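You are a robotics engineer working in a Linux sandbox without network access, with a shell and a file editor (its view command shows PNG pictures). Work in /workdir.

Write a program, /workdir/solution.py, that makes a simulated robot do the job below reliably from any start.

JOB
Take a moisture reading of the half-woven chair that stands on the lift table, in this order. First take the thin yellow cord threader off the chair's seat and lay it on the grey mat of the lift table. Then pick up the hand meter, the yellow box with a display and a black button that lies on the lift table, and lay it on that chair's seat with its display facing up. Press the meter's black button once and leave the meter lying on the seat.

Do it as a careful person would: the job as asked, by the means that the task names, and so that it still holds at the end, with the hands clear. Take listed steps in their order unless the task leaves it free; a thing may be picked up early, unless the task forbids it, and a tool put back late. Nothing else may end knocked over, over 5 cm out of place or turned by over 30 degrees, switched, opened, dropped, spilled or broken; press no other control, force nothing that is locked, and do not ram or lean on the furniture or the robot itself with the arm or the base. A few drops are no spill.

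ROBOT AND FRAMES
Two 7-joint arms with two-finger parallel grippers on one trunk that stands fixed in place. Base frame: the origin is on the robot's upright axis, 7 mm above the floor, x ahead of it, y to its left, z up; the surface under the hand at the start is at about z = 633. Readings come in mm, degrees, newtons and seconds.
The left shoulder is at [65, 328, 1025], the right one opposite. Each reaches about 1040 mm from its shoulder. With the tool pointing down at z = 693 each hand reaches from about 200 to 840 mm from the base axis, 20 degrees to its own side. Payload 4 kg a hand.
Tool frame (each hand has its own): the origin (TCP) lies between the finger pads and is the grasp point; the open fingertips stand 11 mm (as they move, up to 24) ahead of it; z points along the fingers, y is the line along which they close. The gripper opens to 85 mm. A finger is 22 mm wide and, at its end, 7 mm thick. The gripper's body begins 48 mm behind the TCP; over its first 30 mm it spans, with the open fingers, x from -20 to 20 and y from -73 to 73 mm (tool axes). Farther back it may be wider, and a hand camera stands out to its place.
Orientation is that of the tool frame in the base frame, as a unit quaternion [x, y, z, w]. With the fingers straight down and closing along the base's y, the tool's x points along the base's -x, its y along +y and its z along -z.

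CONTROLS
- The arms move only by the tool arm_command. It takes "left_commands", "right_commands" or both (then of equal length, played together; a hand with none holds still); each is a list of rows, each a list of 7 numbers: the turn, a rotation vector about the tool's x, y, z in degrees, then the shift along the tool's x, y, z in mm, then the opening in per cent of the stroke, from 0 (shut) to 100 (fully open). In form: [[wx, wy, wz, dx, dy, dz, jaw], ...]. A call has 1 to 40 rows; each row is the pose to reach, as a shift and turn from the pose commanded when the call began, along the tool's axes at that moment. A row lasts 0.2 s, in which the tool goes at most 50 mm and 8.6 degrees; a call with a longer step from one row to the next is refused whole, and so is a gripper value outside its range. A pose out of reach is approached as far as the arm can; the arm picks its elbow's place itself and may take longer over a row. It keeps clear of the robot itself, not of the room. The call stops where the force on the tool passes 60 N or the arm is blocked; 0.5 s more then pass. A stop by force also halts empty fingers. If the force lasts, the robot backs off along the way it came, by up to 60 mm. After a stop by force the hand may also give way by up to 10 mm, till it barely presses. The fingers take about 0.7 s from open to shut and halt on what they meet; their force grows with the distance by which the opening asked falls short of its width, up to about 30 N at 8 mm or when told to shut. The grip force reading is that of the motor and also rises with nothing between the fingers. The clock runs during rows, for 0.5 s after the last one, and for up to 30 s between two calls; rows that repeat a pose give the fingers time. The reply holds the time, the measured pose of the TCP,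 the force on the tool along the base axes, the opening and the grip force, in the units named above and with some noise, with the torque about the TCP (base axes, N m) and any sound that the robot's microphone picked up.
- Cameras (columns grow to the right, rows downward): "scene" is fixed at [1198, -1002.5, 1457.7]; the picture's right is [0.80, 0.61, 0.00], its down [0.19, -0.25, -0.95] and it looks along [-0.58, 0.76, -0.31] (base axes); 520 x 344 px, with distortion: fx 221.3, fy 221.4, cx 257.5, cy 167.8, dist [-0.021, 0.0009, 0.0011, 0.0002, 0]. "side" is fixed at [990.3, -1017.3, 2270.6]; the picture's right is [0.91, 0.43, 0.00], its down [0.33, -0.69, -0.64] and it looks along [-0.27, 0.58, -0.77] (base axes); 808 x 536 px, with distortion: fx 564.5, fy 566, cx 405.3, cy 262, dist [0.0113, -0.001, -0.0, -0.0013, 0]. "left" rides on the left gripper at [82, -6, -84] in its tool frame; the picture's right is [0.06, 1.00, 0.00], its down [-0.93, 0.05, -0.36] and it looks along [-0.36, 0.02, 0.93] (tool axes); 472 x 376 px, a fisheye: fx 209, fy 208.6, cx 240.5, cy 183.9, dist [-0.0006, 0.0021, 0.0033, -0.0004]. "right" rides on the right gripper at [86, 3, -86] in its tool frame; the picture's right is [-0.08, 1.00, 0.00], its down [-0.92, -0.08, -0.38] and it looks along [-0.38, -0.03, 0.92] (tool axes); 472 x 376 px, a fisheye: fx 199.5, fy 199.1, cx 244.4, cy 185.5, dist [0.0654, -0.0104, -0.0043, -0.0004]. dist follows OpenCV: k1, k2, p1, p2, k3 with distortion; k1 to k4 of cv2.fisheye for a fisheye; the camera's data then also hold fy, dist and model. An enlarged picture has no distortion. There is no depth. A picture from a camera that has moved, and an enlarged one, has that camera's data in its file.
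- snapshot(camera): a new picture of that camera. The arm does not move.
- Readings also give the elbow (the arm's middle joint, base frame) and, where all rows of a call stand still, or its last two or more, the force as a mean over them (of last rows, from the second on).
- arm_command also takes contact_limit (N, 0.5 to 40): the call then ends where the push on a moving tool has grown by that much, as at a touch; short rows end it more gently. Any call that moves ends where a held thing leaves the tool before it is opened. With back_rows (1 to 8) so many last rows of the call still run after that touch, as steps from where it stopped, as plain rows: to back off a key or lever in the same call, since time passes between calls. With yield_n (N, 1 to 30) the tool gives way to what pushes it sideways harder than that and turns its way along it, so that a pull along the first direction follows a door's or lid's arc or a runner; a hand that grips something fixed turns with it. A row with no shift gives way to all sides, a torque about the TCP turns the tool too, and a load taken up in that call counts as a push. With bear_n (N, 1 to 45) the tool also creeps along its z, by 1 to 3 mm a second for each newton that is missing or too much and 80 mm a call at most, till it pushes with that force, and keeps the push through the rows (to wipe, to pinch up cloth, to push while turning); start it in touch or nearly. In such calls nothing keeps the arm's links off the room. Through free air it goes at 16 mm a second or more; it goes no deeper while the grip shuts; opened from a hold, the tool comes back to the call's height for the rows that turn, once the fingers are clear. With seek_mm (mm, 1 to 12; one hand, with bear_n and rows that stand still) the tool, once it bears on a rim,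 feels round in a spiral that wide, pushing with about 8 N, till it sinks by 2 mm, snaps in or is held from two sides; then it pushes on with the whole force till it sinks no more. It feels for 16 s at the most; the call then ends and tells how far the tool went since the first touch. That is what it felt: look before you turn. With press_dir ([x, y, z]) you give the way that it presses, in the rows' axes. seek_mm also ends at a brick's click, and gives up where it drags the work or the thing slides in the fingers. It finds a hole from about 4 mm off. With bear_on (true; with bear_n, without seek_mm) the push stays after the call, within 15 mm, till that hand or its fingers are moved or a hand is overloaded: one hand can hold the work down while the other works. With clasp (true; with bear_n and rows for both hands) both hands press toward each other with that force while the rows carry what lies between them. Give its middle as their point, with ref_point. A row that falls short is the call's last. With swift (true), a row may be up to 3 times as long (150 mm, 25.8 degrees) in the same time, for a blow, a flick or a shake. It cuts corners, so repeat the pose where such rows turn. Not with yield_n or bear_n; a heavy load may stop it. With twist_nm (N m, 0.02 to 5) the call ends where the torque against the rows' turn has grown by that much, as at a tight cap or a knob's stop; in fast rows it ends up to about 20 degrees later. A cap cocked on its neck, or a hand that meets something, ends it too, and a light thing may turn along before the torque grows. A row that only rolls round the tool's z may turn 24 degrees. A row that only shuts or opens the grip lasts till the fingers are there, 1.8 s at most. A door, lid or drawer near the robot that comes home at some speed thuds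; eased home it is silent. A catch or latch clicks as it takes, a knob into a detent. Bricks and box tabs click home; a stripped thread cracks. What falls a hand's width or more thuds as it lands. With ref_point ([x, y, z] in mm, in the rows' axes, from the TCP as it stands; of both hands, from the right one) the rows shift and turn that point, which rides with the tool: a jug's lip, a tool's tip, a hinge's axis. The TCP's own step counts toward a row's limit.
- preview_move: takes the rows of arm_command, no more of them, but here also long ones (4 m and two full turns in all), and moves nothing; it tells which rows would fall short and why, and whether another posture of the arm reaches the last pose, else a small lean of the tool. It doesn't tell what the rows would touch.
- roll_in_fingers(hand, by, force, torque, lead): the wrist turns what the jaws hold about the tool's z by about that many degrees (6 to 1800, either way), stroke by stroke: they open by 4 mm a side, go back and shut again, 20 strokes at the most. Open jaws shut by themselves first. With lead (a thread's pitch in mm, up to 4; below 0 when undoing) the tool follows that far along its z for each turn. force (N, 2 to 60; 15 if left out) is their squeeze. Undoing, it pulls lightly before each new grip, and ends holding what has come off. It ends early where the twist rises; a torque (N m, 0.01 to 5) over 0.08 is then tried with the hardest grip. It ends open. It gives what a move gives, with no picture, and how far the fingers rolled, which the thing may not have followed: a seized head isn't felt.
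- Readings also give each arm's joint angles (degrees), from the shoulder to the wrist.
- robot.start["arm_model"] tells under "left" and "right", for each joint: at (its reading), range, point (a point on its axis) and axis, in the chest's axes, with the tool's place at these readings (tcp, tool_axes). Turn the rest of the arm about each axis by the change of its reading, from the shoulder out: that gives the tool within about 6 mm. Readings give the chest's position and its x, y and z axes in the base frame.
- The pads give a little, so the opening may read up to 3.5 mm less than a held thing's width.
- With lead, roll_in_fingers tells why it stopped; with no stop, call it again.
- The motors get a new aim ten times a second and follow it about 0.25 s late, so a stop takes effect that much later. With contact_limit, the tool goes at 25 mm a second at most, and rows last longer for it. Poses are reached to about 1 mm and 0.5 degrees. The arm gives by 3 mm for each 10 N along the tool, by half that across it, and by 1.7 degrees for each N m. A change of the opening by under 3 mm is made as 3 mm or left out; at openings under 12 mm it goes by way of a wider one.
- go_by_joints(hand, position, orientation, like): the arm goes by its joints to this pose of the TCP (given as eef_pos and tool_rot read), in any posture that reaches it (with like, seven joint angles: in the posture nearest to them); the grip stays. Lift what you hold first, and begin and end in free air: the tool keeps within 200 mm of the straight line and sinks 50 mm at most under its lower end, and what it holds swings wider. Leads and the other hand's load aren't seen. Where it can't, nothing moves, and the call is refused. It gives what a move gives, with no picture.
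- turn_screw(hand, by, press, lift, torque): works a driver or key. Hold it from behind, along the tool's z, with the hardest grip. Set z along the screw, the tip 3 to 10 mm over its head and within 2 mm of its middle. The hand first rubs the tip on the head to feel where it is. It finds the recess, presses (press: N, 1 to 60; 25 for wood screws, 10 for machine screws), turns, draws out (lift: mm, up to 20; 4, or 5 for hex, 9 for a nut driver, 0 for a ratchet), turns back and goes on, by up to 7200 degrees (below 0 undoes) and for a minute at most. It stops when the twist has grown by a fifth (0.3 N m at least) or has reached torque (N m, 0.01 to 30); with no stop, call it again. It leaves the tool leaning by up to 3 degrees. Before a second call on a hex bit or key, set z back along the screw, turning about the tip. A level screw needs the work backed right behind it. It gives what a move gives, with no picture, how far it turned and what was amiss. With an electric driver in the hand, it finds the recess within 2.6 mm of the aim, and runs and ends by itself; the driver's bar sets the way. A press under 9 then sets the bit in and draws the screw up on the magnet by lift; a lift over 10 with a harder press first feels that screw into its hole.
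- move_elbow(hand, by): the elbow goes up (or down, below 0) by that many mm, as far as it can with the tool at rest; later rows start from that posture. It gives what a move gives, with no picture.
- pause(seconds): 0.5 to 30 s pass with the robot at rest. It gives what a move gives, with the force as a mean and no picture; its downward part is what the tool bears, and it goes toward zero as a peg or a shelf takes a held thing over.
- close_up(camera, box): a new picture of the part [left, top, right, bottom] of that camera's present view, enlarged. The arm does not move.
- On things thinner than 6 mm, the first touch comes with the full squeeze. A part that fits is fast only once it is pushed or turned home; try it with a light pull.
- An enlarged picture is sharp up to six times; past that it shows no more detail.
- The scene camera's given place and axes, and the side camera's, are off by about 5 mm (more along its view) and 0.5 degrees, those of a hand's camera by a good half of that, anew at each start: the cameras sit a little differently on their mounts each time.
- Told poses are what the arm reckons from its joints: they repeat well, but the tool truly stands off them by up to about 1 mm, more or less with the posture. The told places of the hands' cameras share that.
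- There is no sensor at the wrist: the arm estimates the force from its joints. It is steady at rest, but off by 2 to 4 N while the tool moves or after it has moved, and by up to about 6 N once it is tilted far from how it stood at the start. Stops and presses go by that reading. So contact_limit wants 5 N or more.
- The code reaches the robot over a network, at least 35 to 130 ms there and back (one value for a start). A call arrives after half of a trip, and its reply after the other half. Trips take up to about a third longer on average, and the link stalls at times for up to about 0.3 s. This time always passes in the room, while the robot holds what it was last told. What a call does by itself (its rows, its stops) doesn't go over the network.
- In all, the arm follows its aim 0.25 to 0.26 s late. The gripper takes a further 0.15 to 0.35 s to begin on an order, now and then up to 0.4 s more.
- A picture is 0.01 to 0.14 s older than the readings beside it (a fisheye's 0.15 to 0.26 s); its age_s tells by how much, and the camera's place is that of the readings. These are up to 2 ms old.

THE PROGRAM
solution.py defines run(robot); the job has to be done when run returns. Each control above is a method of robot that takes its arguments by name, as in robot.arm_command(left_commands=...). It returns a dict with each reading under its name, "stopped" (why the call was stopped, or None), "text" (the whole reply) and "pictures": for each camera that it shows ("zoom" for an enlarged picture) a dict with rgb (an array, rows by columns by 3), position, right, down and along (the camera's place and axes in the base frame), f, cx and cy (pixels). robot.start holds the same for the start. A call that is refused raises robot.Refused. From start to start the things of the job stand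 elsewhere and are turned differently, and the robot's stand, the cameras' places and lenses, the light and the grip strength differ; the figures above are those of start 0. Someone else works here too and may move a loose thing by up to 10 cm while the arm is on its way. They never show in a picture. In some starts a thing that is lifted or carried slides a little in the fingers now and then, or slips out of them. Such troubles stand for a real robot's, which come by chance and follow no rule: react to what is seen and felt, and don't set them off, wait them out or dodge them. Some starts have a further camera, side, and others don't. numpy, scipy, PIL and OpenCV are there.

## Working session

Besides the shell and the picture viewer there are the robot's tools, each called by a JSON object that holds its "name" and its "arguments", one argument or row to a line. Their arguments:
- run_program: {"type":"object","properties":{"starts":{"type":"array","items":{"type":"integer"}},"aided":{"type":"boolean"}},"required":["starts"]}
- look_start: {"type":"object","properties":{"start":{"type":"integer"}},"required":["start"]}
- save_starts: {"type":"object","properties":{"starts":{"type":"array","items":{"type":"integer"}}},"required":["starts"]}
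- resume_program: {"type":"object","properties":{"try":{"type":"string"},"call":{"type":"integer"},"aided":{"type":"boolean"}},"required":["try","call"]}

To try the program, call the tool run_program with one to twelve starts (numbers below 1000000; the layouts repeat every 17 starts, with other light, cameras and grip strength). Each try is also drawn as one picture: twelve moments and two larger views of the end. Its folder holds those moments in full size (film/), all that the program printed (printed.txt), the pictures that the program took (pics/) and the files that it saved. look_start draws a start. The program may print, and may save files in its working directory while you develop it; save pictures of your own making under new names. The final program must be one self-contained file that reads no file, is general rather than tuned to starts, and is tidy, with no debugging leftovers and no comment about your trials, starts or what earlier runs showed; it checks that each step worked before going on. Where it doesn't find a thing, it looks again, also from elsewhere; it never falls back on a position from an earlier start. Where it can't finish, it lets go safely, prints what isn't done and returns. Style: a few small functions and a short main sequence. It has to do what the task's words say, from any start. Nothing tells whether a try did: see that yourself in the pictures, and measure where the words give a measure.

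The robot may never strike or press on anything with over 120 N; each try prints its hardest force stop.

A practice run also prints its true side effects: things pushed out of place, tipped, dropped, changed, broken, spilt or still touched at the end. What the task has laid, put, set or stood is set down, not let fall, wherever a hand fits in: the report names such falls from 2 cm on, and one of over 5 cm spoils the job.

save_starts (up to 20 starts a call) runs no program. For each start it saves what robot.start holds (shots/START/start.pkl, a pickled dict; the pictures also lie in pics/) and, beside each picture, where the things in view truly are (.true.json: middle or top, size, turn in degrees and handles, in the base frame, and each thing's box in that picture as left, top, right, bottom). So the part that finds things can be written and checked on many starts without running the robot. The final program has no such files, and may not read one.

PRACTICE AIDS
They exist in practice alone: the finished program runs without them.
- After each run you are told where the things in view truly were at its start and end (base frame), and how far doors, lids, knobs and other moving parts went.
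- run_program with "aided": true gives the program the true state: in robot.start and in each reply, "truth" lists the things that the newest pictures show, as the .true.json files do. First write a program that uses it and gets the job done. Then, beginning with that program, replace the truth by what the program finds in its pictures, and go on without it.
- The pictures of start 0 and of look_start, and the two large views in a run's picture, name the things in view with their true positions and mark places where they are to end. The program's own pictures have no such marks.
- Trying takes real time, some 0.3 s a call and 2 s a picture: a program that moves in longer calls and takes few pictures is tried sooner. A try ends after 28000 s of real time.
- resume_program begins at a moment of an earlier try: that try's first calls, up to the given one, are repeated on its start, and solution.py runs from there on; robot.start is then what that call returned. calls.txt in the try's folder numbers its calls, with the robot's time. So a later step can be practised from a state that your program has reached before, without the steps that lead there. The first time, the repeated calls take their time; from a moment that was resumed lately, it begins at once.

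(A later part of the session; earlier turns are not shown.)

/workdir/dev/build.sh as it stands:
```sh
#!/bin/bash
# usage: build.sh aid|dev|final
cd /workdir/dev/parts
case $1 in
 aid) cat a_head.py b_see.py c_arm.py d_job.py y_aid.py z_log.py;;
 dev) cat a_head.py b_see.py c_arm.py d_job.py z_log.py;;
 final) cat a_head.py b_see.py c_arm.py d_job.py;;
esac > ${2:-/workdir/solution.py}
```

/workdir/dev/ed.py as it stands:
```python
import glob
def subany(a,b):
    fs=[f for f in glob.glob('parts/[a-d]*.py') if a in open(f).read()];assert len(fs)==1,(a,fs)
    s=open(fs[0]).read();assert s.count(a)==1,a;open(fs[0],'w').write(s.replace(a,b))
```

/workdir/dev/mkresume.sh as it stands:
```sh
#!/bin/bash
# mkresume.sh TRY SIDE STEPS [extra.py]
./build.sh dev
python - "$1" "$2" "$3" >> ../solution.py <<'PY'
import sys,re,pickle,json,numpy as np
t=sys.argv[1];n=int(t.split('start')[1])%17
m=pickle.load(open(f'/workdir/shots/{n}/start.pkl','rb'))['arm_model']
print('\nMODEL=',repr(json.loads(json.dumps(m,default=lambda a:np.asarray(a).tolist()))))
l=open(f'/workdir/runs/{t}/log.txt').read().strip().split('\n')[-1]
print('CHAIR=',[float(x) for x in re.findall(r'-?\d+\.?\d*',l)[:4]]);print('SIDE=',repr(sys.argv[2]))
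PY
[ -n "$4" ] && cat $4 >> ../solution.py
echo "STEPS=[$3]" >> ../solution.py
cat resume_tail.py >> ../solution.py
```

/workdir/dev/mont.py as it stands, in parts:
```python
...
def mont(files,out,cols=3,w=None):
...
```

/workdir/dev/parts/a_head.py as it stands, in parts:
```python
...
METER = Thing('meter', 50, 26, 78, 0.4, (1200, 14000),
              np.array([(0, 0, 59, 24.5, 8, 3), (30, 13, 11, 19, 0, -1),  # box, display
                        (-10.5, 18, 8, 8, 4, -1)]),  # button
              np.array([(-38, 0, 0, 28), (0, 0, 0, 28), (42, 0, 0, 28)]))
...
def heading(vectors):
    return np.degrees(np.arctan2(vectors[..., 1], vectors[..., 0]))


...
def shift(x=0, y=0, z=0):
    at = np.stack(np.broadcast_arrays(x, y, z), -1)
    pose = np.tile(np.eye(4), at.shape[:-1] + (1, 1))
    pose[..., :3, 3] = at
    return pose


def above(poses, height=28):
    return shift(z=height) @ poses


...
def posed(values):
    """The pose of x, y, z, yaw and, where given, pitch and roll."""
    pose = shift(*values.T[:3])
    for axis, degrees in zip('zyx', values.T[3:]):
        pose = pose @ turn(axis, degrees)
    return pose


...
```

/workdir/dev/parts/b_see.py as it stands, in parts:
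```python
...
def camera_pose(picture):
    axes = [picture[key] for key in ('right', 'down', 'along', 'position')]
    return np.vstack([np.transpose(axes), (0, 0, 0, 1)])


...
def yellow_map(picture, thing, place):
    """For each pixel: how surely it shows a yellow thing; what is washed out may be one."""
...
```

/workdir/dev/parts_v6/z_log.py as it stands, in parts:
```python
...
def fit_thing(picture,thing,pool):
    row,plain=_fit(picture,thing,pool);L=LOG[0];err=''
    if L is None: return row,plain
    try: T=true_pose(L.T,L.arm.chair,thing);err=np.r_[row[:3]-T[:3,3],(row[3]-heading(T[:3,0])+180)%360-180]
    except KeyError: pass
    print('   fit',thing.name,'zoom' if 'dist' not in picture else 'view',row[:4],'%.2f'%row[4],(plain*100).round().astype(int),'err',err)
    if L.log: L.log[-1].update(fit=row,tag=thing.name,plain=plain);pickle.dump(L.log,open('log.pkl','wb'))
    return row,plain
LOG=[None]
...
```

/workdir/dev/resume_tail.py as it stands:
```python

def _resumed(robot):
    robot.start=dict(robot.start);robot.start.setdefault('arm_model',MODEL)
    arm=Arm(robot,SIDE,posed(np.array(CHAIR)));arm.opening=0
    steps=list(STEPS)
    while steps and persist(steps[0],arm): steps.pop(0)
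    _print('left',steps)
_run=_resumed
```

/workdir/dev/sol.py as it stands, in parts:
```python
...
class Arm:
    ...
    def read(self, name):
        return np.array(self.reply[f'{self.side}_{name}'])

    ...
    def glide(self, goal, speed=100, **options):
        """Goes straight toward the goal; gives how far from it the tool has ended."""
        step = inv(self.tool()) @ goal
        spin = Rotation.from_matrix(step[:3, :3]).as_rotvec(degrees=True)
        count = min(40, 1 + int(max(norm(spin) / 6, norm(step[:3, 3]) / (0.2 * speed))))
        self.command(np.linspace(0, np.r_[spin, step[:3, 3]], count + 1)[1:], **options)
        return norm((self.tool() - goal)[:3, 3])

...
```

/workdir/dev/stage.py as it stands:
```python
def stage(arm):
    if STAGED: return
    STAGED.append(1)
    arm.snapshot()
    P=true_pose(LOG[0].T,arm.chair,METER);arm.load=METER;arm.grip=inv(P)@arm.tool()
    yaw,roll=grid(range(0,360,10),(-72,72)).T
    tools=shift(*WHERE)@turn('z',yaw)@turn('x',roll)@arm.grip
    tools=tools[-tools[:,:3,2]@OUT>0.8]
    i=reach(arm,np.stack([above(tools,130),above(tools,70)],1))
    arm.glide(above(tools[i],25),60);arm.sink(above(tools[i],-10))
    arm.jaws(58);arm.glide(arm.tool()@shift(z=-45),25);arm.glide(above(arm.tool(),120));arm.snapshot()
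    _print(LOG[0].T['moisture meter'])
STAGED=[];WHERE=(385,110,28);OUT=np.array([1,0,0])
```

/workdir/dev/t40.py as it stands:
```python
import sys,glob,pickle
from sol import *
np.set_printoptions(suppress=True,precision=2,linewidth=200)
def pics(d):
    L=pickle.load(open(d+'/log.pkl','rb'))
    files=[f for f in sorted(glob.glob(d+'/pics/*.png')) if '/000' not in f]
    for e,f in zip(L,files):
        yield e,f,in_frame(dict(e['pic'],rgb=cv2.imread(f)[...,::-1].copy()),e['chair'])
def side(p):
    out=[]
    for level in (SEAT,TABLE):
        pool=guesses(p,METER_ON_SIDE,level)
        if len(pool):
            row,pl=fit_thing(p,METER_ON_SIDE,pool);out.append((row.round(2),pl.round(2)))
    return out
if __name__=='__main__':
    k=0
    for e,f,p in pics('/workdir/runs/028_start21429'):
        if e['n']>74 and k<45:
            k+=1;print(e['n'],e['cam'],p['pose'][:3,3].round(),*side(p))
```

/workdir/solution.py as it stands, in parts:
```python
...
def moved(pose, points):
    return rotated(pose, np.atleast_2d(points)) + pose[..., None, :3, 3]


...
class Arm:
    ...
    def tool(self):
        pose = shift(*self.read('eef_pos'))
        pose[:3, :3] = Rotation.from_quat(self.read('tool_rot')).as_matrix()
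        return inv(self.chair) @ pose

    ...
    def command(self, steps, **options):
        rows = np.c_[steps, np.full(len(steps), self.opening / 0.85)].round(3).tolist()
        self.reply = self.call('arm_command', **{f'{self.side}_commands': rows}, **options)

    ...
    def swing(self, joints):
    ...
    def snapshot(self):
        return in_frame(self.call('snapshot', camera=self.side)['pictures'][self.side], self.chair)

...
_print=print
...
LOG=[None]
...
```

```bash
cd /workdir; head -60 runs/032_start21429/log.txt | cut -c1-185
```

```text
1 t=103.7 cpu=0.0 pause p=[333.8 103.1 341.1] z=[-11. -27. -96.] gap=50.1 F=[-0.9  1.3 -0.8] q=[121 -62  95  64  46 103  91]  
3 t=109.0 cpu=0.5 go_by p=[365. 104. 261.] z=[-37. -48. -80.] gap=50.1 F=[-4.3  1.8 -1.5] q=[115 -70 108  61  29  98  13] 1.0 
4 t=114.0 cpu=0.0 go_by p=[369.4  98.2 228.3] z=[-59. -54. -61.] gap=50.1 F=[-4.4  3.2 -1.8] q=[111 -74 121  60  11  94 -72] 1.0 
5 t=118.8 cpu=0.0 go_by p=[401.9 107.8 164.8] z=[-82. -43. -37.] gap=50.1 F=[-4.1  0.5 -1.9] q=[ 105  -83  134   59   -6   90 -152] 0.0 
6 t=121.2 cpu=0.0 arm_c p=[401.8 108.3  59. ] z=[-82. -43. -37.] gap=50.1 F=[-3.7  0.7 -1.9] q=[ 107  -94  136   51   -2   90 -147]  
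7 t=124.9 cpu=0.0 arm_c p=[402.3 108.3  36.8] z=[-82. -43. -37.] gap=50.1 F=[-3.2  1.2 -2. ] q=[ 108  -97  136   47   -2   91 -145]  stopped in row 16 (right hand): the force on the too
8 t=126.2 cpu=0.0 arm_c p=[401.5 108.3  37.2] z=[-82. -43. -37.] gap=58.0 F=[-4.   3.5 -0.1] q=[ 108  -97  136   47   -2   91 -145]  
   true meter [350.3 103.4  12.5] in hand [-19.9  -3.5  53.3]
9 t=128.8 cpu=0.0 arm_c p=[439.  127.4  52.9] z=[-82. -43. -37.] gap=58.0 F=[-4.   3.1 -1.5] q=[ 108  -98  135   38   -1  100 -146]  
10 t=130.8 cpu=0.0 arm_c p=[439.4 127.9 172.9] z=[-82. -43. -37.] gap=58.5 F=[-4.4  3.  -2.4] q=[ 105  -85  133   50   -5   99 -152]  
12 t=131.9 cpu=0.0 pause p=[439.4 128.1 173.1] z=[-82. -43. -37.] gap=58.5 F=[-4.8  2.7 -2.2] q=[ 105  -85  133   50   -5   99 -152]  
13 t=133.4 cpu=0.0 arm_c p=[439.4 128.  173. ] z=[-82. -43. -37.] gap=78.4 F=[-4.7  2.7 -2. ] q=[ 105  -85  133   50   -5   99 -152]  
   fit meter view [355.2 106.6  13.  -80.2] 0.94 [67 45 37] err [4.9 3.2 0.5 0.6]
   fit meter zoom [-1.  -0.5  0.  -0.8] 0.96 [78 32 44] err [-351.4 -103.9  -12.5   80. ]
16 t=136.7 cpu=1.2 go_by p=[410.7  75.  284.6] z=[-38. -54. -76.] gap=78.1 F=[-2.3  2.1 -0.1] q=[ 112  -61  125   64   14   99 -146] 1.0 
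17 t=138.3 cpu=0.0 go_by p=[369.5  23.4 369.3] z=[  4. -31. -95.] gap=78.4 F=[-0.8  1.2 -0.9] q=[ 121  -42  118   77   26   98 -138] 2.0 
18 t=139.7 cpu=0.0 go_by p=[270.7 -20.6 442.5] z=[ 13.   7. -99.] gap=78.4 F=[-0.5  1.1 -0.8] q=[ 132  -28  110   82   33   92 -134] 2.0 
21 t=142.4 cpu=0.8 go_by p=[398.3  42.8 348. ] z=[ 22. -17. -96.] gap=78.4 F=[1.1 1.4 0.9] q=[ 123  -41  118   82   38   95 -112] 1.0 
22 t=145.2 cpu=0.0 go_by p=[370.6  79.1 257.4] z=[ 15. -16. -98.] gap=78.1 F=[-1.2  1.7  1.3] q=[125 -52 119  82  44  85 -72] 1.0 
23 t=147.8 cpu=0.0 go_by p=[353.5 114.  109.4] z=[  5. -34. -94.] gap=78.1 F=[-2.4  1.6  1.3] q=[129 -72 125  68  45  83 -34] 1.0 
   fit meter zoom [ 6.  -9.9  0.  -0.1] 1.02 [63 53 45] err [-344.4 -113.3  -12.5   80.7]
26 t=149.7 cpu=0.2 arm_c p=[347.2  90.3  55.6] z=[  6. -34. -94.] gap=78.4 F=[-0.9  0.6  1.4] q=[130 -75 128  73  47  76 -38]  
   fit meter zoom [1.3 1.  0.  0.3] 1.07 [52 22 20] err [-349.1 -102.4  -12.5   81.1]
29 t=151.4 cpu=0.2 arm_c p=[354.1 114.5 109.5] z=[  5. -34. -94.] gap=78.1 F=[-0.1  0.1  1.2] q=[130 -72 126  68  45  83 -34]  
lay_meter_on_seat: the meter is no longer where it was
30 t=152.4 cpu=0.0 pause p=[354.1 114.4 109.3] z=[  5. -34. -94.] gap=78.1 F=[-0.2  0.1  1.1] q=[130 -72 126  68  45  83 -34]  
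   fit meter view [345.   99.2  13.  -80.9] 1.01 [64 55 58] err [-5.3 -4.2  0.5 -0.1]
   fit meter zoom [-0.2  0.1  0.  -0.1] 1.02 [63 50 47] err [-350.5 -103.3  -12.5   80.7]
33 t=157.1 cpu=1.2 go_by p=[360.4 100.1 234. ] z=[  5. -29. -96.] gap=78.4 F=[-1.6  0.6  1.5] q=[126 -59 120  72  40  90  12] 0.0 
34 t=159.8 cpu=0.0 go_by p=[358.7  85.4 328.5] z=[ -2. -28. -96.] gap=78.4 F=[-0.7  0.  -0.1] q=[122 -53 113  69  35  98  53] 4.0 
35 t=162.4 cpu=0.0 go_by p=[324.9  55.9 440.1] z=[-10. -17. -98.] gap=78.4 F=[-3.1 -0.2 -0.9] q=[120 -42 106  67  29 100  90] 4.0 
38 t=166.3 cpu=0.4 go_by p=[343.4 105.7 109.3] z=[  6. -34. -94.] gap=78.1 F=[-2.6 -1.  -0.4] q=[129 -73 121  70  49  84 142] 3.0 
   fit meter zoom [-8.2 11.3  0.   0.1] 1.00 [81 76 67] err [-358.5  -92.1  -12.5   80.9]
41 t=168.0 cpu=0.2 arm_c p=[357.4 100.3  55.4] z=[  5. -34. -94.] gap=78.4 F=[-1.1  0.   0.4] q=[127 -78 122  72  53  80 142]  
   fit meter zoom [-0.7 -0.9  0.  -0.2] 1.01 [80 74 68] err [-351.1 -104.3  -12.5   80.6]
44 t=171.9 cpu=0.2 arm_c p=[355.  101.1  27.9] z=[  5. -34. -94.] gap=78.1 F=[-2.5  2.9  2. ] q=[128 -80 124  71  54  78 142]  
45 t=174.0 cpu=0.0 arm_c p=[354.5 101.2  28.1] z=[  5. -34. -94.] gap=50.1 F=[-1.9  2.2  2.2] q=[128 -80 124  71  54  78 142]  
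46 t=175.1 cpu=0.0 arm_c p=[354.6 100.8  55.8] z=[  5. -34. -94.] gap=50.1 F=[-2.5 -1.2 -0.8] q=[128 -78 122  72  53  80 142]  
47 t=176.3 cpu=0.0 arm_c p=[343.9 106.1 109.8] z=[  6. -34. -94.] gap=50.1 F=[-1.9  0.3  0.3] q=[129 -74 120  70  49  85 142]  
   fit meter zoom [0.8 3.6 0.  1.4] 0.99 [74 66 68] err [-342.9 -105.9  -94.5   82.2]
50 t=180.0 cpu=0.7 go_by p=[343.   63.4 418.4] z=[ -5. -32. -95.] gap=50.1 F=[-1.6  1.  -1.7] q=[125 -47 113  59  28 108  99] 2.0 
51 t=182.8 cpu=0.0 go_by p=[272.2  23.4 548.1] z=[-21.  -8. -97.] gap=50.1 F=[-2.9  2.2 -0.9] q=[125 -30 113  57  16 103  58] 4.0 
52 t=185.4 cpu=0.0 go_by p=[117.   -6.8 549.1] z=[-34.   1. -94.] gap=50.1 F=[-1.6  0.2 -2.5] q=[139 -36  98  58  31  92  23] 1.0 
53 t=187.1 cpu=0.0 arm_c p=[102.6  -6.2 494.5] z=[-34.   1. -94.] gap=50.1 F=[-2.8 -1.6 -1.8] q=[138 -39  98  68  33  84  20]  
54 t=191.1 cpu=0.0 arm_c p=[102.1  -6.  467.5] z=[-34.   1. -94.] gap=50.1 F=[-1.6 -0.8  0. ] q=[136 -40  98  73  34  79  19]  stopped in row 17 (right hand): the force on the tool chan
55 t=192.7 cpu=0.0 arm_c p=[102.1  -5.9 467.4] z=[-34.   0. -94.] gap=70.3 F=[-3.6  2.   0.1] q=[136 -40  98  72  33  80  19]  
56 t=193.8 cpu=0.0 arm_c p=[101.9  -6.8 494.9] z=[-34.   0. -94.] gap=70.3 F=[-2.5  0.7  0.2] q=[138 -39  98  67  33  84  20]  
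57 t=195.0 cpu=0.0 arm_c p=[118.1  -7.3 548.4] z=[-34.   1. -94.] gap=70.0 F=[-3.6  1.6 -1.6] q=[138 -37  96  59  32  92  22]  
   fit meter zoom [ 0.9  0.3  0.  -1.1] 1.00 [78 73 69] err [-104.2    6.1 -451.5  179.7]
60 t=196.4 cpu=0.2 pause p=[118.2  -6.9 548.4] z=[-34.   1. -94.] gap=70.3 F=[-3.1  1.3 -1.4] q=[138 -37  96  59  32  92  22]  
61 t=197.7 cpu=0.0 arm_c p=[118.3  -7.  548.4] z=[-34.   1. -94.] gap=78.4 F=[-4.2  0.2 -0.8] q=[138 -37  96  59  32  92  22]  
   fit meter view [108.2 -11.7 453.  179.3] 0.99 [75 68 66] err [ 3.2 -5.9  1.5  0.1]
   fit meter zoom [-0.6 -0.3  0.  -0.2] 1.00 [79 73 66] err [-105.6    5.5 -451.5 -179.4]
64 t=200.1 cpu=0.5 go_by p=[132.1 -14.9 584.6] z=[-33.  10. -94.] gap=78.4 F=[-4.2 -1.  -2.5] q=[137 -32  95  58  33  95   8] 1.0 
   fit meter zoom [1.6 1.  0.  0.3] 0.99 [77 77 68] err [-103.5    6.8 -451.5 -178.9]
67 t=202.0 cpu=0.2 arm_c p=[115.9 -12.7 529.5] z=[-33.  10. -94.] gap=78.1 F=[-3.7  0.4  0.2] q=[136 -34  96  68  34  86   5]  
   fit meter zoom [-0.4 -0.4  0.  -0.3] 0.99 [78 70 68] err [-105.4    5.4 -451.5 -179.5]
70 t=204.3 cpu=0.2 arm_c p=[115.9 -12.7 530. ] z=[-33.  10. -94.] gap=0.0 F=[-3.6  0.2  0.2] q=[136 -34  95  68  34  86   5]  
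71 t=205.0 cpu=0.0 arm_c p=[115.8 -11.3 522.5] z=[-33.   9. -94.] gap=0.0 F=[-3.2  0.5 -1.5] q=[135 -35  96  68  34  85   4]  
72 t=207.4 cpu=0.0 arm_c p=[116.  -11.3 506.6] z=[-33.  10. -94.] gap=0.0 F=[-2.4 -0.3  0.1] q=[134 -35  95  72  35  82   4]  
```

```bash
cd /workdir/dev; python - <<'EOF'
s=open('parts/z_log.py').read()
s=s.replace("""    if L is None: return row,plain
""","""    if L is None: return row,plain
    raw=row;P=inv(L.arm.chair)@camera_pose(picture)@inv(picture['pose'])@posed(row[:4]);row=np.r_[P[:3,3],heading(P[:3,0]),row[4]]
""").replace("""pickle.dump(L.log,open('log.pkl','wb'))
    return row,plain""","""pickle.dump(L.log,open('log.pkl','wb'))
    return raw,plain""")
open('parts/z_log.py','w').write(s)
EOF
cat > t42.py <<'EOF'
from t40 import *
import mont
out=[]
for e,f,p in pics('/workdir/runs/'+sys.argv[1]):
    if e['n'] in map(int,sys.argv[2:]):
        y=yellow_map(p,METER,np.array([350,100,13]))
        out+=[cv2.resize(i,(330,330)) for i in (cv2.imread(f),cv2.cvtColor(np.uint8(y*255),cv2.COLOR_GRAY2BGR))]
mont.mont(out,'/workdir/tmp/m.png',4)
EOF
ls ../runs/032_start21429/pics | head -5; python t42.py 032_start21429 15 25 28 43
```

```text
097_right.json
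097_right.png
109_right.json
109_right.png
113_right.json
```

View /workdir/tmp/m.png

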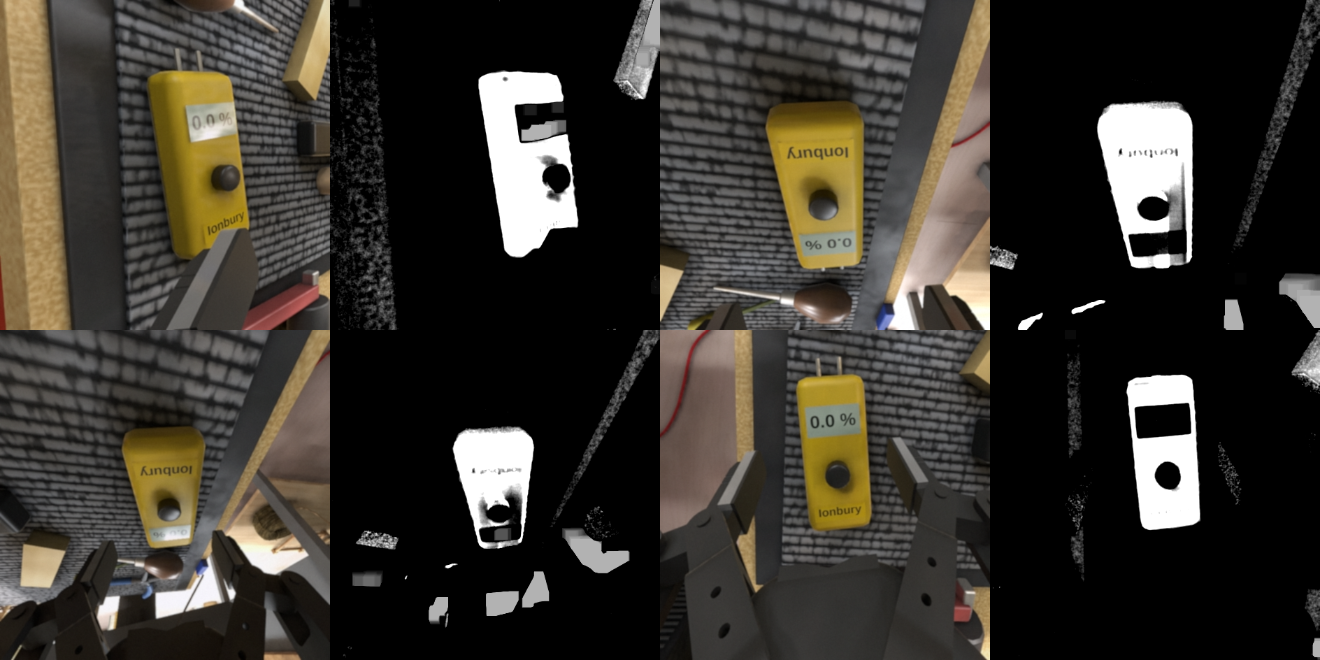

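```bash
cd /workdir/dev; python - <<'EOF'
from ed import subany
subany("costs + (pitch / 35) ** 2 + np.abs(along) / 8","costs + ((pitch - 10) / 25) ** 2 + np.abs(along) / 8")
EOF
sed -i 's/(-72,72)/(-84,84)/; s/WHERE=(385,110,28)/WHERE=(390,110,27)/' stage.py
./mkresume.sh 028_start21429 right "stage,lay_meter_on_seat" stage.py
```

```text
(no output)
```

{"name": "resume_program", "arguments": {
  "try": "028_start21429",
  "call": 75,
  "aided": true
}}

```text
start 21429: the program ran to its end; ended at 434 s after 457 calls; force stops 0; side effects: meter tipped; meter on the floor; meter was dropped, not set down; picture: runs/033_start21429/film.png
truly, at the start (base frame, mm): cord threader middle [813.0, -231.0, 1090.0], turned -120.0 degrees; lift table mat top [605.0, -147.0, 642.0], turned -134.0 degrees; moisture meter middle [526.0, -545.0, 655.0], turned 37.0 degrees; half-woven chair middle [677.0, -200.0, 1037.0], turned -131.0 degrees; moisture meter read button middle [536.0, -559.0, 674.0], slid to -0.0 (shut 0.0, open 4.0); dark tie cord middle [382.0, -383.0, 796.0]
truly, at the end (base frame, mm): cord threader middle [455.0, -365.0, 649.0], turned -99.0 degrees; lift table mat top [605.0, -147.0, 642.0], turned -134.0 degrees; moisture meter middle [333.0, -1378.0, 22.0], turned -138.0 degrees; half-woven chair middle [677.0, -200.0, 1037.0], turned -131.0 degrees; dark tie cord middle [382.0, -383.0, 796.0]; awl middle [455.0, -436.0, 656.0], turned 40.0 degrees; packing wedge middle [517.0, -317.0, 651.0], turned 111.0 degrees; pliers middle [396.0, -345.0, 648.0], turned -112.0 degrees; blue pliers handle middle [327.0, -344.0, 648.0], turned to 62.0 degrees (shut 0.0, open 110.0); air stapler trigger middle [702.0, -584.0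, 653.0], slid to -0.0 (shut 0.0, open 6.0); air stapler middle [669.0, -612.0, 655.0], turned -134.0 degrees; lift table platform middle [710.0, -242.0, 616.0], slid to -0.0 (shut -200.0, open 120.0); black strap end middle [220.0, -311.0, 535.0]
truly, parts that move: moisture meter read button slides from 0 (shut) to 4 (open) mm: -0 at the start, -0 to 1.3 on the way, 1.2 at the end; air stapler trigger slides from 0 (shut) to 6 (open) mm: -0 at the start, -0 to -0 on the way, -0 at the end; blue pliers handle turns from 0 (shut) to 110 (open) degrees: 62 at the start, 62 to 62 on the way, 62 at the end; lift table platform slides from -200 (shut) to 120 (open) mm: -0 at the start, -0 to -0 on the way, -0 at the end; lift table pump pedal turns from 0 (shut) to 30 (open) degrees: -0 at the start, -0 to -0 on the way, -0 at the end; lift table outer arms turns from -30 (shut) to 25 (open) degrees: -0 at the start, -0 to -0 on the way, -0 at the end
{'name': 'moisture meter', 'centre': [515.0, -537.0, 655.0], 'size': [50.0, 134.0, 26.0], 'yaw': 45.0, 'tilt': 0, 'foot_top_z': [642.0, 668.0]}
lay_meter_on_seat: the meter is no longer where it was
lay_meter_on_seat: stopped (right hand): the held thing left the tool; the commanded pose is now the measured one
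lay_meter_on_seat: the meter is not to be seen
lay_meter_on_seat: the meter is not to be seen
lay_meter_on_seat: the meter is not to be seen
lay_meter_on_seat: the meter is not to be seen
left [<function lay_meter_on_seat at 0x7f036f2dbb00>]
```

```bash
cd /workdir; sed -n '1,/left the tool/p' runs/033_start21429/log.txt | cut -c1-200; grep -A8 "left the tool" runs/033_start21429/log.txt | cut -c1-200 | tail -8
```

```text
1 t=103.7 cpu=0.0 pause p=[333.8 103.1 341.1] z=[-11. -27. -96.] gap=50.1 F=[-0.9  1.3 -0.8] q=[121 -62  95  64  46 103  91]  
3 t=109.1 cpu=0.6 go_by p=[367.3  92.3 251.2] z=[-41. -51. -76.] gap=50.1 F=[-2.9  2.7 -0.9] q=[112 -73 106  63  28  97  12] 1.0 
4 t=113.8 cpu=0.0 go_by p=[380.7  95.6 225.1] z=[-72. -49. -49.] gap=50.1 F=[-5.3  2.6 -1.7] q=[105 -77 120  64   6  90 -66] 0.0 
5 t=118.5 cpu=0.0 go_by p=[407.9 105.2 159.4] z=[-94. -28. -17.] gap=50.1 F=[-2.5  1.7 -3. ] q=[  97  -89  132   66  -13   85 -146] 1.0 
6 t=120.9 cpu=0.0 arm_c p=[407.3 105.5  55.4] z=[-94. -28. -17.] gap=50.1 F=[-4.7  3.6 -2.9] q=[ 100 -100  134   54   -9   87 -141]  
7 t=124.1 cpu=0.0 arm_c p=[407.8 105.8  35.7] z=[-94. -28. -17.] gap=50.1 F=[-3.   1.9 -2.2] q=[ 101 -103  134   51   -9   88 -140]  stopped in row 13 (right hand): the force on the tool changed by as
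8 t=125.4 cpu=0.0 arm_c p=[405.3 105.5  39.2] z=[-94. -29. -18.] gap=57.1 F=[-5.2  3.   5.7] q=[ 101 -102  134   52   -9   88 -141]  
   true meter [358.  110.2  12.5] in hand [-19.  -17.7  48. ]
9 t=128.0 cpu=0.0 arm_c p=[449.2 117.6  43.2] z=[-94. -28. -18.] gap=58.0 F=[-2.4  2.6 -4.8] q=[ 100 -103  134   42   -8   96 -141]  
10 t=129.9 cpu=0.0 arm_c p=[450.  117.9 163.9] z=[-94. -28. -18.] gap=58.0 F=[-3.7  3.4 -1.7] q=[  96  -89  132   58  -12   92 -147]  
12 t=131.0 cpu=0.0 pause p=[449.8 118.  163.5] z=[-94. -28. -18.] gap=58.0 F=[-3.4  3.3 -1.8] q=[  96  -90  132   58  -12   92 -147]  
13 t=132.6 cpu=0.0 arm_c p=[449.8 118.  163.5] z=[-94. -28. -18.] gap=78.1 F=[-3.4  3.2 -1.8] q=[  96  -90  132   58  -12   92 -147]  
   fit meter view [362.6 113.1  13.  -93.5] 0.97 [71 51 40] err [4.6 2.9 0.5 0.3]
   fit meter zoom [361.9 114.1  13.  -93.3] 0.97 [76 58 37] err [3.8 3.9 0.5 0.5]
16 t=136.7 cpu=1.2 go_by p=[377.5  62.5 310.1] z=[-38. -56. -74.] gap=78.1 F=[-4.5  2.4 -0.5] q=[ 116  -58  128   64    8  100 -148] 3.0 
17 t=138.6 cpu=0.0 go_by p=[387.   27.5 412.6] z=[ 31. -23. -92.] gap=78.1 F=[0.5 1.8 1.5] q=[ 134  -36  130   71   31  106 -154] 0.0 
18 t=140.0 cpu=0.0 go_by p=[249.2   0.  441.1] z=[ 18.  -1. -98.] gap=78.1 F=[-0.7 -0.6  0. ] q=[ 144  -32  123   71   32   99 -156] 4.0 
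21 t=142.8 cpu=0.8 go_by p=[348.   31.  431.9] z=[ 32.  -1. -95.] gap=78.1 F=[0.  0.4 0.5] q=[ 137  -31  125   75   36  101 -154] 2.0 
22 t=146.0 cpu=0.0 go_by p=[358.5  72.1 292.1] z=[ 26.  23. -94.] gap=78.1 F=[1.7 0.9 0.2] q=[ 129  -37  120  101   56   72 -121] 1.0 
23 t=149.0 cpu=0.0 go_by p=[360.   77.8 110. ] z=[  2.  34. -94.] gap=78.1 F=[-2.5 -1.1 -0.9] q=[ 119  -63  117  122  101   58 -108] 2.0 
   fit meter zoom [351.5 107.3  13.  -93.8] 1.01 [79 54 75] err [-6.5 -2.8  0.5  0. ]
26 t=150.9 cpu=0.2 arm_c p=[350.   85.7  54.9] z=[  3.  34. -94.] gap=78.1 F=[-0.4 -1.5  0.9] q=[ 123  -71  121  119  109   60 -112]  
   true meter [326.1 149.8  12.5] in hand [ 44.2 -28.6  61. ]
   fit meter zoom [352.3 124.   13.   88.5] 1.04 [ 8  6 26] err [  26.2  -25.9    0.5 -176.7]
29 t=152.4 cpu=0.3 arm_c p=[360.2  78.1 110.1] z=[  2.  34. -94.] gap=78.1 F=[ 0.9  0.  -2.8] q=[ 119  -63  116  122  101   59 -108]  
lay_meter_on_seat: the meter is no longer where it was
30 t=153.5 cpu=0.0 pause p=[359.6  78.1 109.8] z=[  2.  34. -94.] gap=78.1 F=[-0.1 -0.5 -1.4] q=[ 119  -63  116  122  101   59 -108]  
   fit meter view [319.2 148.2  13.  -94. ] 0.99 [68 66 65] err [-6.9 -1.6  0.5  0.8]
   fit meter zoom [319.7 148.3  13.  -94.3] 1.00 [74 76 67] err [-6.3 -1.5  0.5  0.5]
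33 t=157.2 cpu=1.1 go_by p=[344.7  54.8 160. ] z=[  6.  16. -99.] gap=78.1 F=[-1.5 -0.9  0. ] q=[ 121  -56  114  112   73   61 -132] 0.0 
34 t=159.8 cpu=0.0 go_by p=[377.5  30.2 391.3] z=[ 33.  -2. -94.] gap=78.1 F=[ 1.4 -1.1  1. ] q=[ 128  -36  114   84   43   98 -140] 1.0 
35 t=161.8 cpu=0.0 go_by p=[247.7 -21.2 440.1] z=[ 18.   7. -98.] gap=78.1 F=[0.5 1.8 0.1] q=[ 139  -33  108   78   39   99 -140] 0.0 
38 t=164.6 cpu=0.7 go_by p=[389.1  34.3 396.2] z=[ 38.  -3. -93.] gap=78.1 F=[0.1 0.5 1. ] q=[ 128  -37  115   82   44  101 -138] 1.0 
39 t=166.8 cpu=0.0 go_by p=[382.6  92.8 171.2] z=[   1.   -4. -100.] gap=78.1 F=[-2.   1.5  0.4] q=[ 114  -64  108   96   62   73 -133] 1.0 
40 t=170.1 cpu=0.0 go_by p=[317.5 111.9 109.9] z=[  3.  34. -94.] gap=78.1 F=[-0.6 -1.  -0.1] q=[ 124  -66  115  112   98   62 -104] 2.0 
   fit meter zoom [320.4 147.3  13.  -94.2] 1.01 [80 52 76] err [-5.6 -2.5  0.5  0.6]
43 t=171.9 cpu=0.2 arm_c p=[318.  125.6  54.7] z=[  3.  34. -94.] gap=78.1 F=[ 0.5 -1.5  1.1] q=[ 126  -73  120  109  105   60 -106]  
   fit meter zoom [320.4 147.3  13.  -94.2] 1.02 [77 40 74] err [-5.7 -2.5  0.5  0.6]
46 t=175.7 cpu=0.3 arm_c p=[319.4 126.5  28.3] z=[  3.  34. -94.] gap=78.1 F=[ 0.2  1.  -1.4] q=[ 126  -76  122  109  108   60 -108]  
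47 t=177.9 cpu=0.0 arm_c p=[319.  126.4  28.5] z=[  2.  34. -94.] gap=50.4 F=[-0.6  1.5  2.2] q=[ 126  -76  122  109  108   60 -107]  
48 t=179.1 cpu=0.0 arm_c p=[319.6 126.4  55.9] z=[  2.  34. -94.] gap=50.4 F=[ 0.1  0.3 -3.4] q=[ 125  -73  119  109  104   60 -105]  
49 t=180.2 cpu=0.0 arm_c p=[316.7 112.3 110. ] z=[  2.  34. -94.] gap=50.4 F=[-0.2 -0.8 -2.6] q=[ 124  -66  115  112   97   62 -104]  
   fit meter zoom [313.3 134.1  94.5 -94.6] 1.01 [71 26 71] err [-5.6 -2.7 -0.   1.2]
52 t=182.5 cpu=0.7 go_by p=[349.4 149.6 161. ] z=[  4.  34. -94.] gap=29.1 F=[-1.7 -0.3  0.7] q=[119 -62 111 106  89  63 -92] 12.0 heard: thud | stopped (right hand): the held thing left the tool; the
53 t=183.6 cpu=0.0 pause p=[347.4 148.  159. ] z=[  4.  34. -94.] gap=0.0 F=[-0.8  0.6  1.2] q=[119 -62 111 106  89  63 -93]  
54 t=185.5 cpu=0.0 arm_c p=[347.4 148.  159. ] z=[  4.  34. -94.] gap=78.4 F=[-0.9  0.5  1.3] q=[119 -62 111 106  89  63 -93]  
   true meter [1109.4  513.2 -620.5] in hand [155.6 714.1 887.4]
   fit meter view [ 97.8 303.   13.   87.7] 1.01 [18 21  0] err [-1011.6  -210.2   633.5     4.5]
   fit meter zoom [ 71.2 303.4  13.   89. ] 1.02 [20 23  0] err [-1038.2  -209.9   633.5     5.8]
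57 t=188.4 cpu=0.8 go_by p=[359.2  86.4 242.8] z=[  4.  23. -97.] gap=78.4 F=[ 2.5 -1.2  0.2] q=[113 -54  99 108  72  72 -81] 1.0 
58 t=190.2 cpu=0.0 go_by p=[393.9   9.4 377.6] z=[  9.  18. -98.] gap=78.4 F=[ 0.2 -0.4 -0.5] q=[101 -41  81 104  52  86 -74] 3.0 
59 t=191.4 cpu=0.0 go_by p=[300.7 -61.4 440.3] z=[ -0.  20. -98.] gap=78.4 F=[-1.9  0.6 -0.8] q=[107 -33  72 101  43  88 -75] 3.0 
```

View /workdir/runs/033_start21429/film.png

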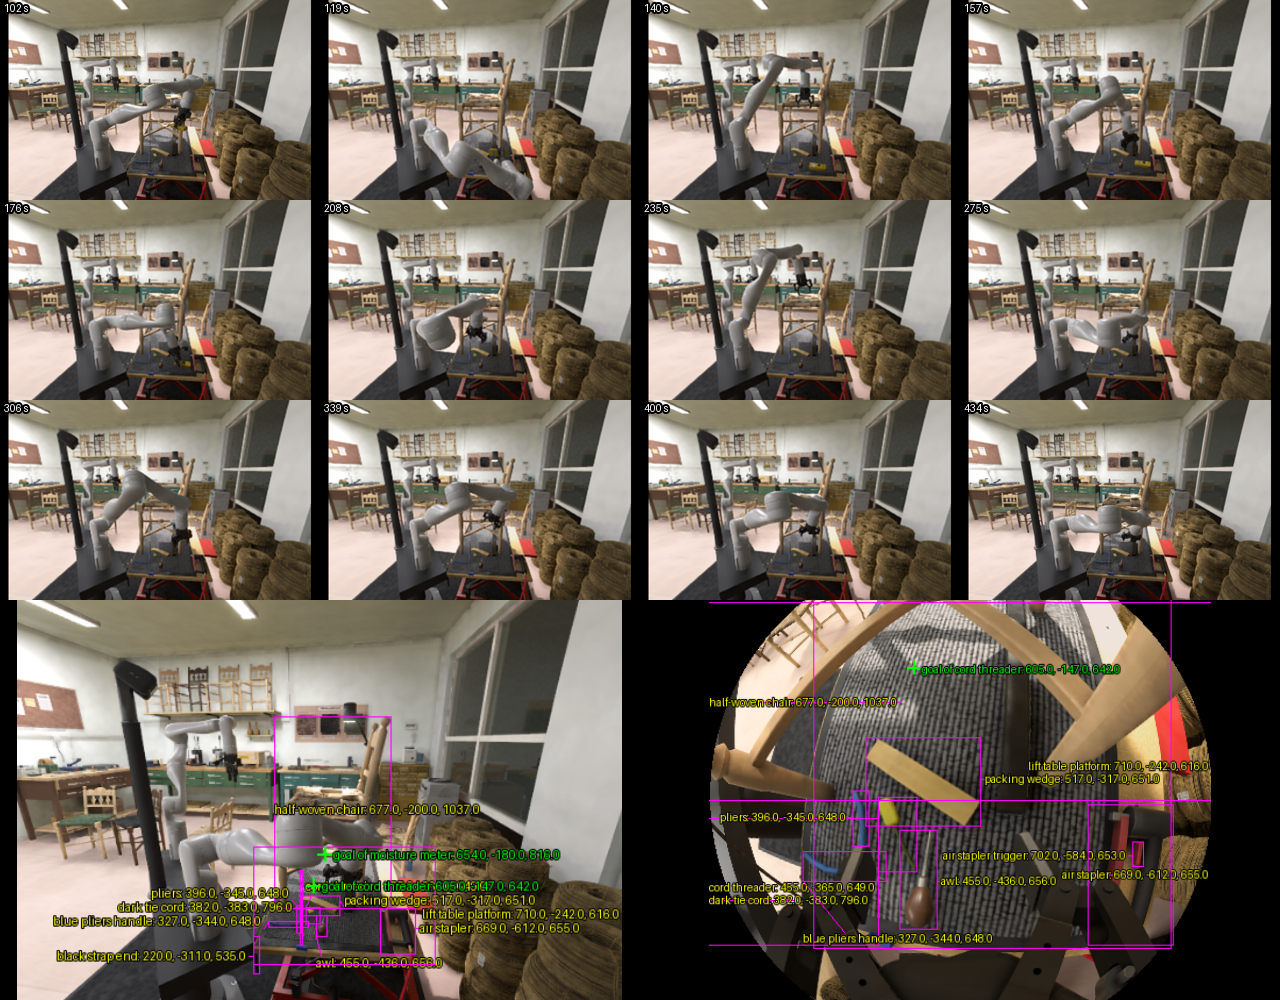

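```bash
cd /workdir/dev; ls -d ../runs/*start208 ../runs/*start9 ../runs/*start26 2>/dev/null; diff <(cat parts_v5/[a-d]*.py) <(cat parts_v6/[a-d]*.py) | head -120; cat > stage2.py <<'EOF'
def carry(arm):
    if DONE: return
    DONE.append(1)
    last=[None]
    def show(tag):
        arm.snapshot() if last[0] is None else None
        t=LOG[0].T['moisture meter'];c=moved(inv(arm.chair@arm.tool()),t['centre'])[0]
        b=LOG[0].T.get('moisture meter read button');b=moved(inv(arm.chair@arm.tool()),b['centre'])[0]
        if last[0] is None or norm(np.r_[c,b]-last[0])>2.5:
            _print(tag,arm.reply['clock'],'z',arm.tool()[2,3].round(),'gap',arm.read('finger_gap'),arm.read('finger_force'),'in hand',c,b,t['tilt'],arm.reply['stopped']);last[0]=np.r_[c,b]
    show('start')
    q0=arm.read('joint angles');q1=np.array(Q1,float)
    for k in range(14):
        try: arm.swing(q1 if k%2==0 else q0)
        except Trouble as e: _print(e)
        arm.command(np.zeros((1,6)))
        show(f'swing{k}')
        if arm.read('finger_gap')<45: break
DONE=[];Q1=[113,-54,99,108,72,72,-81]
EOF
./mkresume.sh 033_start21429 right "carry" stage2.py; grep -n "^CHAIR" ../solution.py; sed -n '124,128p' ../runs/033_start21429/calls.txt
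```

```text
../runs/010_start9
../runs/011_start26
../runs/011_start9
../runs/012_start26
../runs/014_start208
../runs/027_start208
../runs/030_start208
8a9
> from itertools import chain
61,62c62,63
< Thing = namedtuple('Thing', 'name width height areas patches balls')
< THREADER = Thing('cord threader', 22, 12, (200, 2800),
---
> Thing = namedtuple('Thing', 'name width height opening areas patches balls')
> THREADER = Thing('cord threader', 22, 14, 62, (200, 2800),
65c66
< METER = Thing('meter', 50, 26, (1200, 14000),
---
> METER = Thing('meter', 50, 26, 78, (1200, 14000),
372a374,376
>     def settle(self):
>         self.reply = self.call('pause', seconds=0.5)
> 
390c394
<     def sink(self, goal):
---
>     def sink(self, goal, force=6):
392c396
<         self.glide(goal, 10, contact_limit=6)
---
>         self.glide(goal, 10, contact_limit=force)
581,587c585,594
< def spot(arm, thing, view):
<     for level in (SEAT, TABLE):
<         pool = guesses(view, thing, level)
<         if len(pool):
<             pose, plain = inspect(arm, thing, posed(fit_thing(view, thing, pool)[0][:4]), view)
<             if plain > 0.53:
<                 return pose
---
> def spot(arm, thing, view, places=()):
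>     """Seeks the thing in the view, and then in enlarged pictures of the places given."""
>     for picture in chain([view], (arm.close_up(view, place, 130) for place in places)):
>         for level in (SEAT, TABLE):
>             pool = guesses(picture, thing, level)
>             if len(pool):
>                 guess = posed(fit_thing(picture, thing, pool)[0][:4])
>                 pose, plain = inspect(arm, thing, guess, view)
>                 if plain > 0.53:
>                     return pose
593c600
<     arm.jaws(thing.width + 28)
---
>     arm.jaws(thing.opening)
596a604
>         around = lookout[:3] + grid((-100, 100), (100, -100), [0])
598c606
<             return spot(arm, thing, look_at(arm, lookout))
---
>             return spot(arm, thing, look_at(arm, lookout), around)
646,654c654,661
<     if arm.sink(tool):
<         if arm.height_over(tool) > 16:
<             raise Trouble(f'the fingers met something beside the {thing.name}')
<         arm.line(above(arm.tool(), 1))
<         arm.jaws(0)  # squares the thing up, so that narrower jaws get farther down
<         if arm.read('finger_gap') < thing.width / 2:
<             raise Trouble(f'the fingers have missed the {thing.name}')
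<         arm.jaws(arm.read('finger_gap') + 8)
<         arm.sink(above(arm.tool(), -10))
---
>     for opening, leeway in ((thing.opening, 11), (thing.opening + 16, 22)):
>         arm.jaws(opening)
>         touched, height = arm.sink(tool), arm.height_over(tool)
>         if touched:  # the fingers grow longer as they shut
>             arm.line(arm.tool() @ shift(z=(thing.width - opening) / 12))
>         if height < leeway:
>             return
>     raise Trouble(f'the fingers met something beside the {thing.name}')
669c676
<             arm.jaws(thing.width + 28)
---
>             arm.jaws(thing.opening)
688c695
<             touched = arm.sink(above(tools[index], -15))
---
>             touched = arm.sink(above(tools[index], -15), force=20)
731,732c738,739
<     end, pitch, askew, lean = grid((0, 180), range(-10, 61, 10),
<                                    (-45, -37, -25, -12, 0, 12, 25, 37, 45), (0, 12, 17)).T
---
>     end, pitch, askew, lean = grid((0, 180), (-10, 0, 10, 20, 30, 40, 47, 52),
>                                    (-44, -38, -28, -14, 0, 14, 28, 38, 44), (0, 8, 15)).T
734,736c741,743
<     grips = inv(facing) @ turn('x', lean) @ facing @ shift(-7) @ grip_poses(end + askew, pitch, -10)
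<     slope = 11 if pose[2, 3] > SEAT[0] else 0
<     costs = (askew / 17) ** 2 + ((lean - slope) / 7) ** 2 + (pitch / 25) ** 2
---
>     grips = inv(facing) @ turn('x', lean) @ facing @ shift(-5) @ grip_poses(end + askew, pitch, -15)
>     slope = 7 if pose[2, 3] > SEAT[0] else 0
>     costs = (askew / 14) ** 2 + ((lean - slope) / 4) ** 2 + (pitch / 30) ** 2
827a835
>             arm.settle()
956:CHAIR= [672.9, -200.0, 642.5, -131.2]
124 180.2 s arm_command
125 180.3 s snapshot
126 180.3 s close_up
127 182.5 s go_by_joints
128 183.6 s pause
```

{"name": "resume_program", "arguments": {
  "try": "033_start21429",
  "call": 126,
  "aided": true
}}

```text
start 21429: the program ran to its end; ended at 184 s after 4 calls; force stops 0; side effects: none; picture: runs/034_start21429/film.png
truly, at the start (base frame, mm): cord threader middle [813.0, -231.0, 1090.0], turned -120.0 degrees; lift table mat top [605.0, -147.0, 642.0], turned -134.0 degrees; moisture meter middle [526.0, -545.0, 655.0], turned 37.0 degrees; half-woven chair middle [677.0, -200.0, 1037.0], turned -131.0 degrees; moisture meter read button middle [536.0, -559.0, 674.0], slid to -0.0 (shut 0.0, open 4.0); dark tie cord middle [382.0, -383.0, 796.0]
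truly, at the end (base frame, mm): cord threader middle [455.0, -365.0, 649.0], turned -99.0 degrees; lift table mat top [605.0, -147.0, 642.0], turned -134.0 degrees; moisture meter middle [568.0, -554.0, 655.0], turned 56.0 degrees; half-woven chair middle [677.0, -200.0, 1037.0], turned -131.0 degrees; moisture meter read button middle [582.0, -564.0, 674.0], slid to -0.0 (shut 0.0, open 4.0); dark tie cord middle [382.0, -383.0, 796.0]; awl middle [455.0, -436.0, 656.0], turned 40.0 degrees; packing wedge middle [517.0, -317.0, 651.0], turned 111.0 degrees; air stapler middle [669.0, -612.0, 655.0], turned -134.0 degrees; air stapler trigger middle [702.0, -584.0, 653.0], slid to -0.0 (shut 0.0, open 6.0); pliers middle [396.0, -345.0, 648.0], turned -112.0 degrees; blue pliers handle middle [327.0, -344.0, 648.0], turned to 62.0 degrees (shut 0.0, open 110.0); lift table platform middle [710.0, -242.0, 616.0], slid to -0.0 (shut -200.0, open 120.0)
truly, parts that move: moisture meter read button slides from 0 (shut) to 4 (open) mm: -0 at the start, -0 to -0 on the way, -0 at the end; air stapler trigger slides from 0 (shut) to 6 (open) mm: -0 at the start, -0 to -0 on the way, -0 at the end; blue pliers handle turns from 0 (shut) to 110 (open) degrees: 62 at the start, 62 to 62 on the way, 62 at the end; lift table platform slides from -200 (shut) to 120 (open) mm: -0 at the start, -0 to -0 on the way, -0 at the end; lift table pump pedal turns from 0 (shut) to 30 (open) degrees: -0 at the start, -0 to -0 on the way, -0 at the end; lift table outer arms turns from -30 (shut) to 25 (open) degrees: -0 at the start, -0 to -0 on the way, -0 at the end
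start 180.6 z 123.0 gap 0.0 33.8 in hand [  4.3  16.1 118.8] [ 26.6  13.1 106.6] 0 None
swing0 183.5 z 245.0 gap 0.0 34.1 in hand [  6.9 -39.3 240. ] [ 28.1 -40.9 225.7] 0 None
left []
```

```bash
cd /workdir/dev; cat > stage2.py <<'EOF'
def carry(arm):
    if DONE: return
    DONE.append(1)
    last=[None]
    def show(tag,n=1):
      for i in range(n):
        arm.snapshot()
        t=LOG[0].T['moisture meter'];c=moved(inv(arm.chair@arm.tool()),t['centre'])[0]
        if last[0] is None or norm(c-last[0])>1.5 or i==0:
            _print(tag,i,arm.reply['clock'],'z',arm.tool()[2,3].round(),'gap',arm.read('finger_gap'),arm.read('finger_force'),arm.read('force'),'in hand',c,moved(inv(arm.chair),t['centre'])[0],t['tilt'],arm.reply['stopped']);last[0]=c
      return arm.read('finger_gap')<49
    show('start')
    arm.glide(above(arm.tool()),50)
    if show('lift',5): return
    arm.glide(above(arm.tool(),12)@shift(z=-45))
    if show('wait',5): return
    q0=arm.read('joint angles');q1=np.array(Q1,float)
    for k in range(10):
        try: arm.swing(q1 if k%2==0 else q0)
        except Trouble as e: pass
        if show(f'swing{k}',8 if arm.reply['stopped'] else 1): break
DONE=[];Q1=[113,-54,99,108,72,72,-81]
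EOF
./mkresume.sh 033_start21429 right "carry" stage2.py; sed -n '120,123p' ../runs/033_start21429/calls.txt
```

```text
120 172.0 s close_up
121 175.7 s arm_command
122 177.9 s arm_command
123 179.1 s arm_command
```

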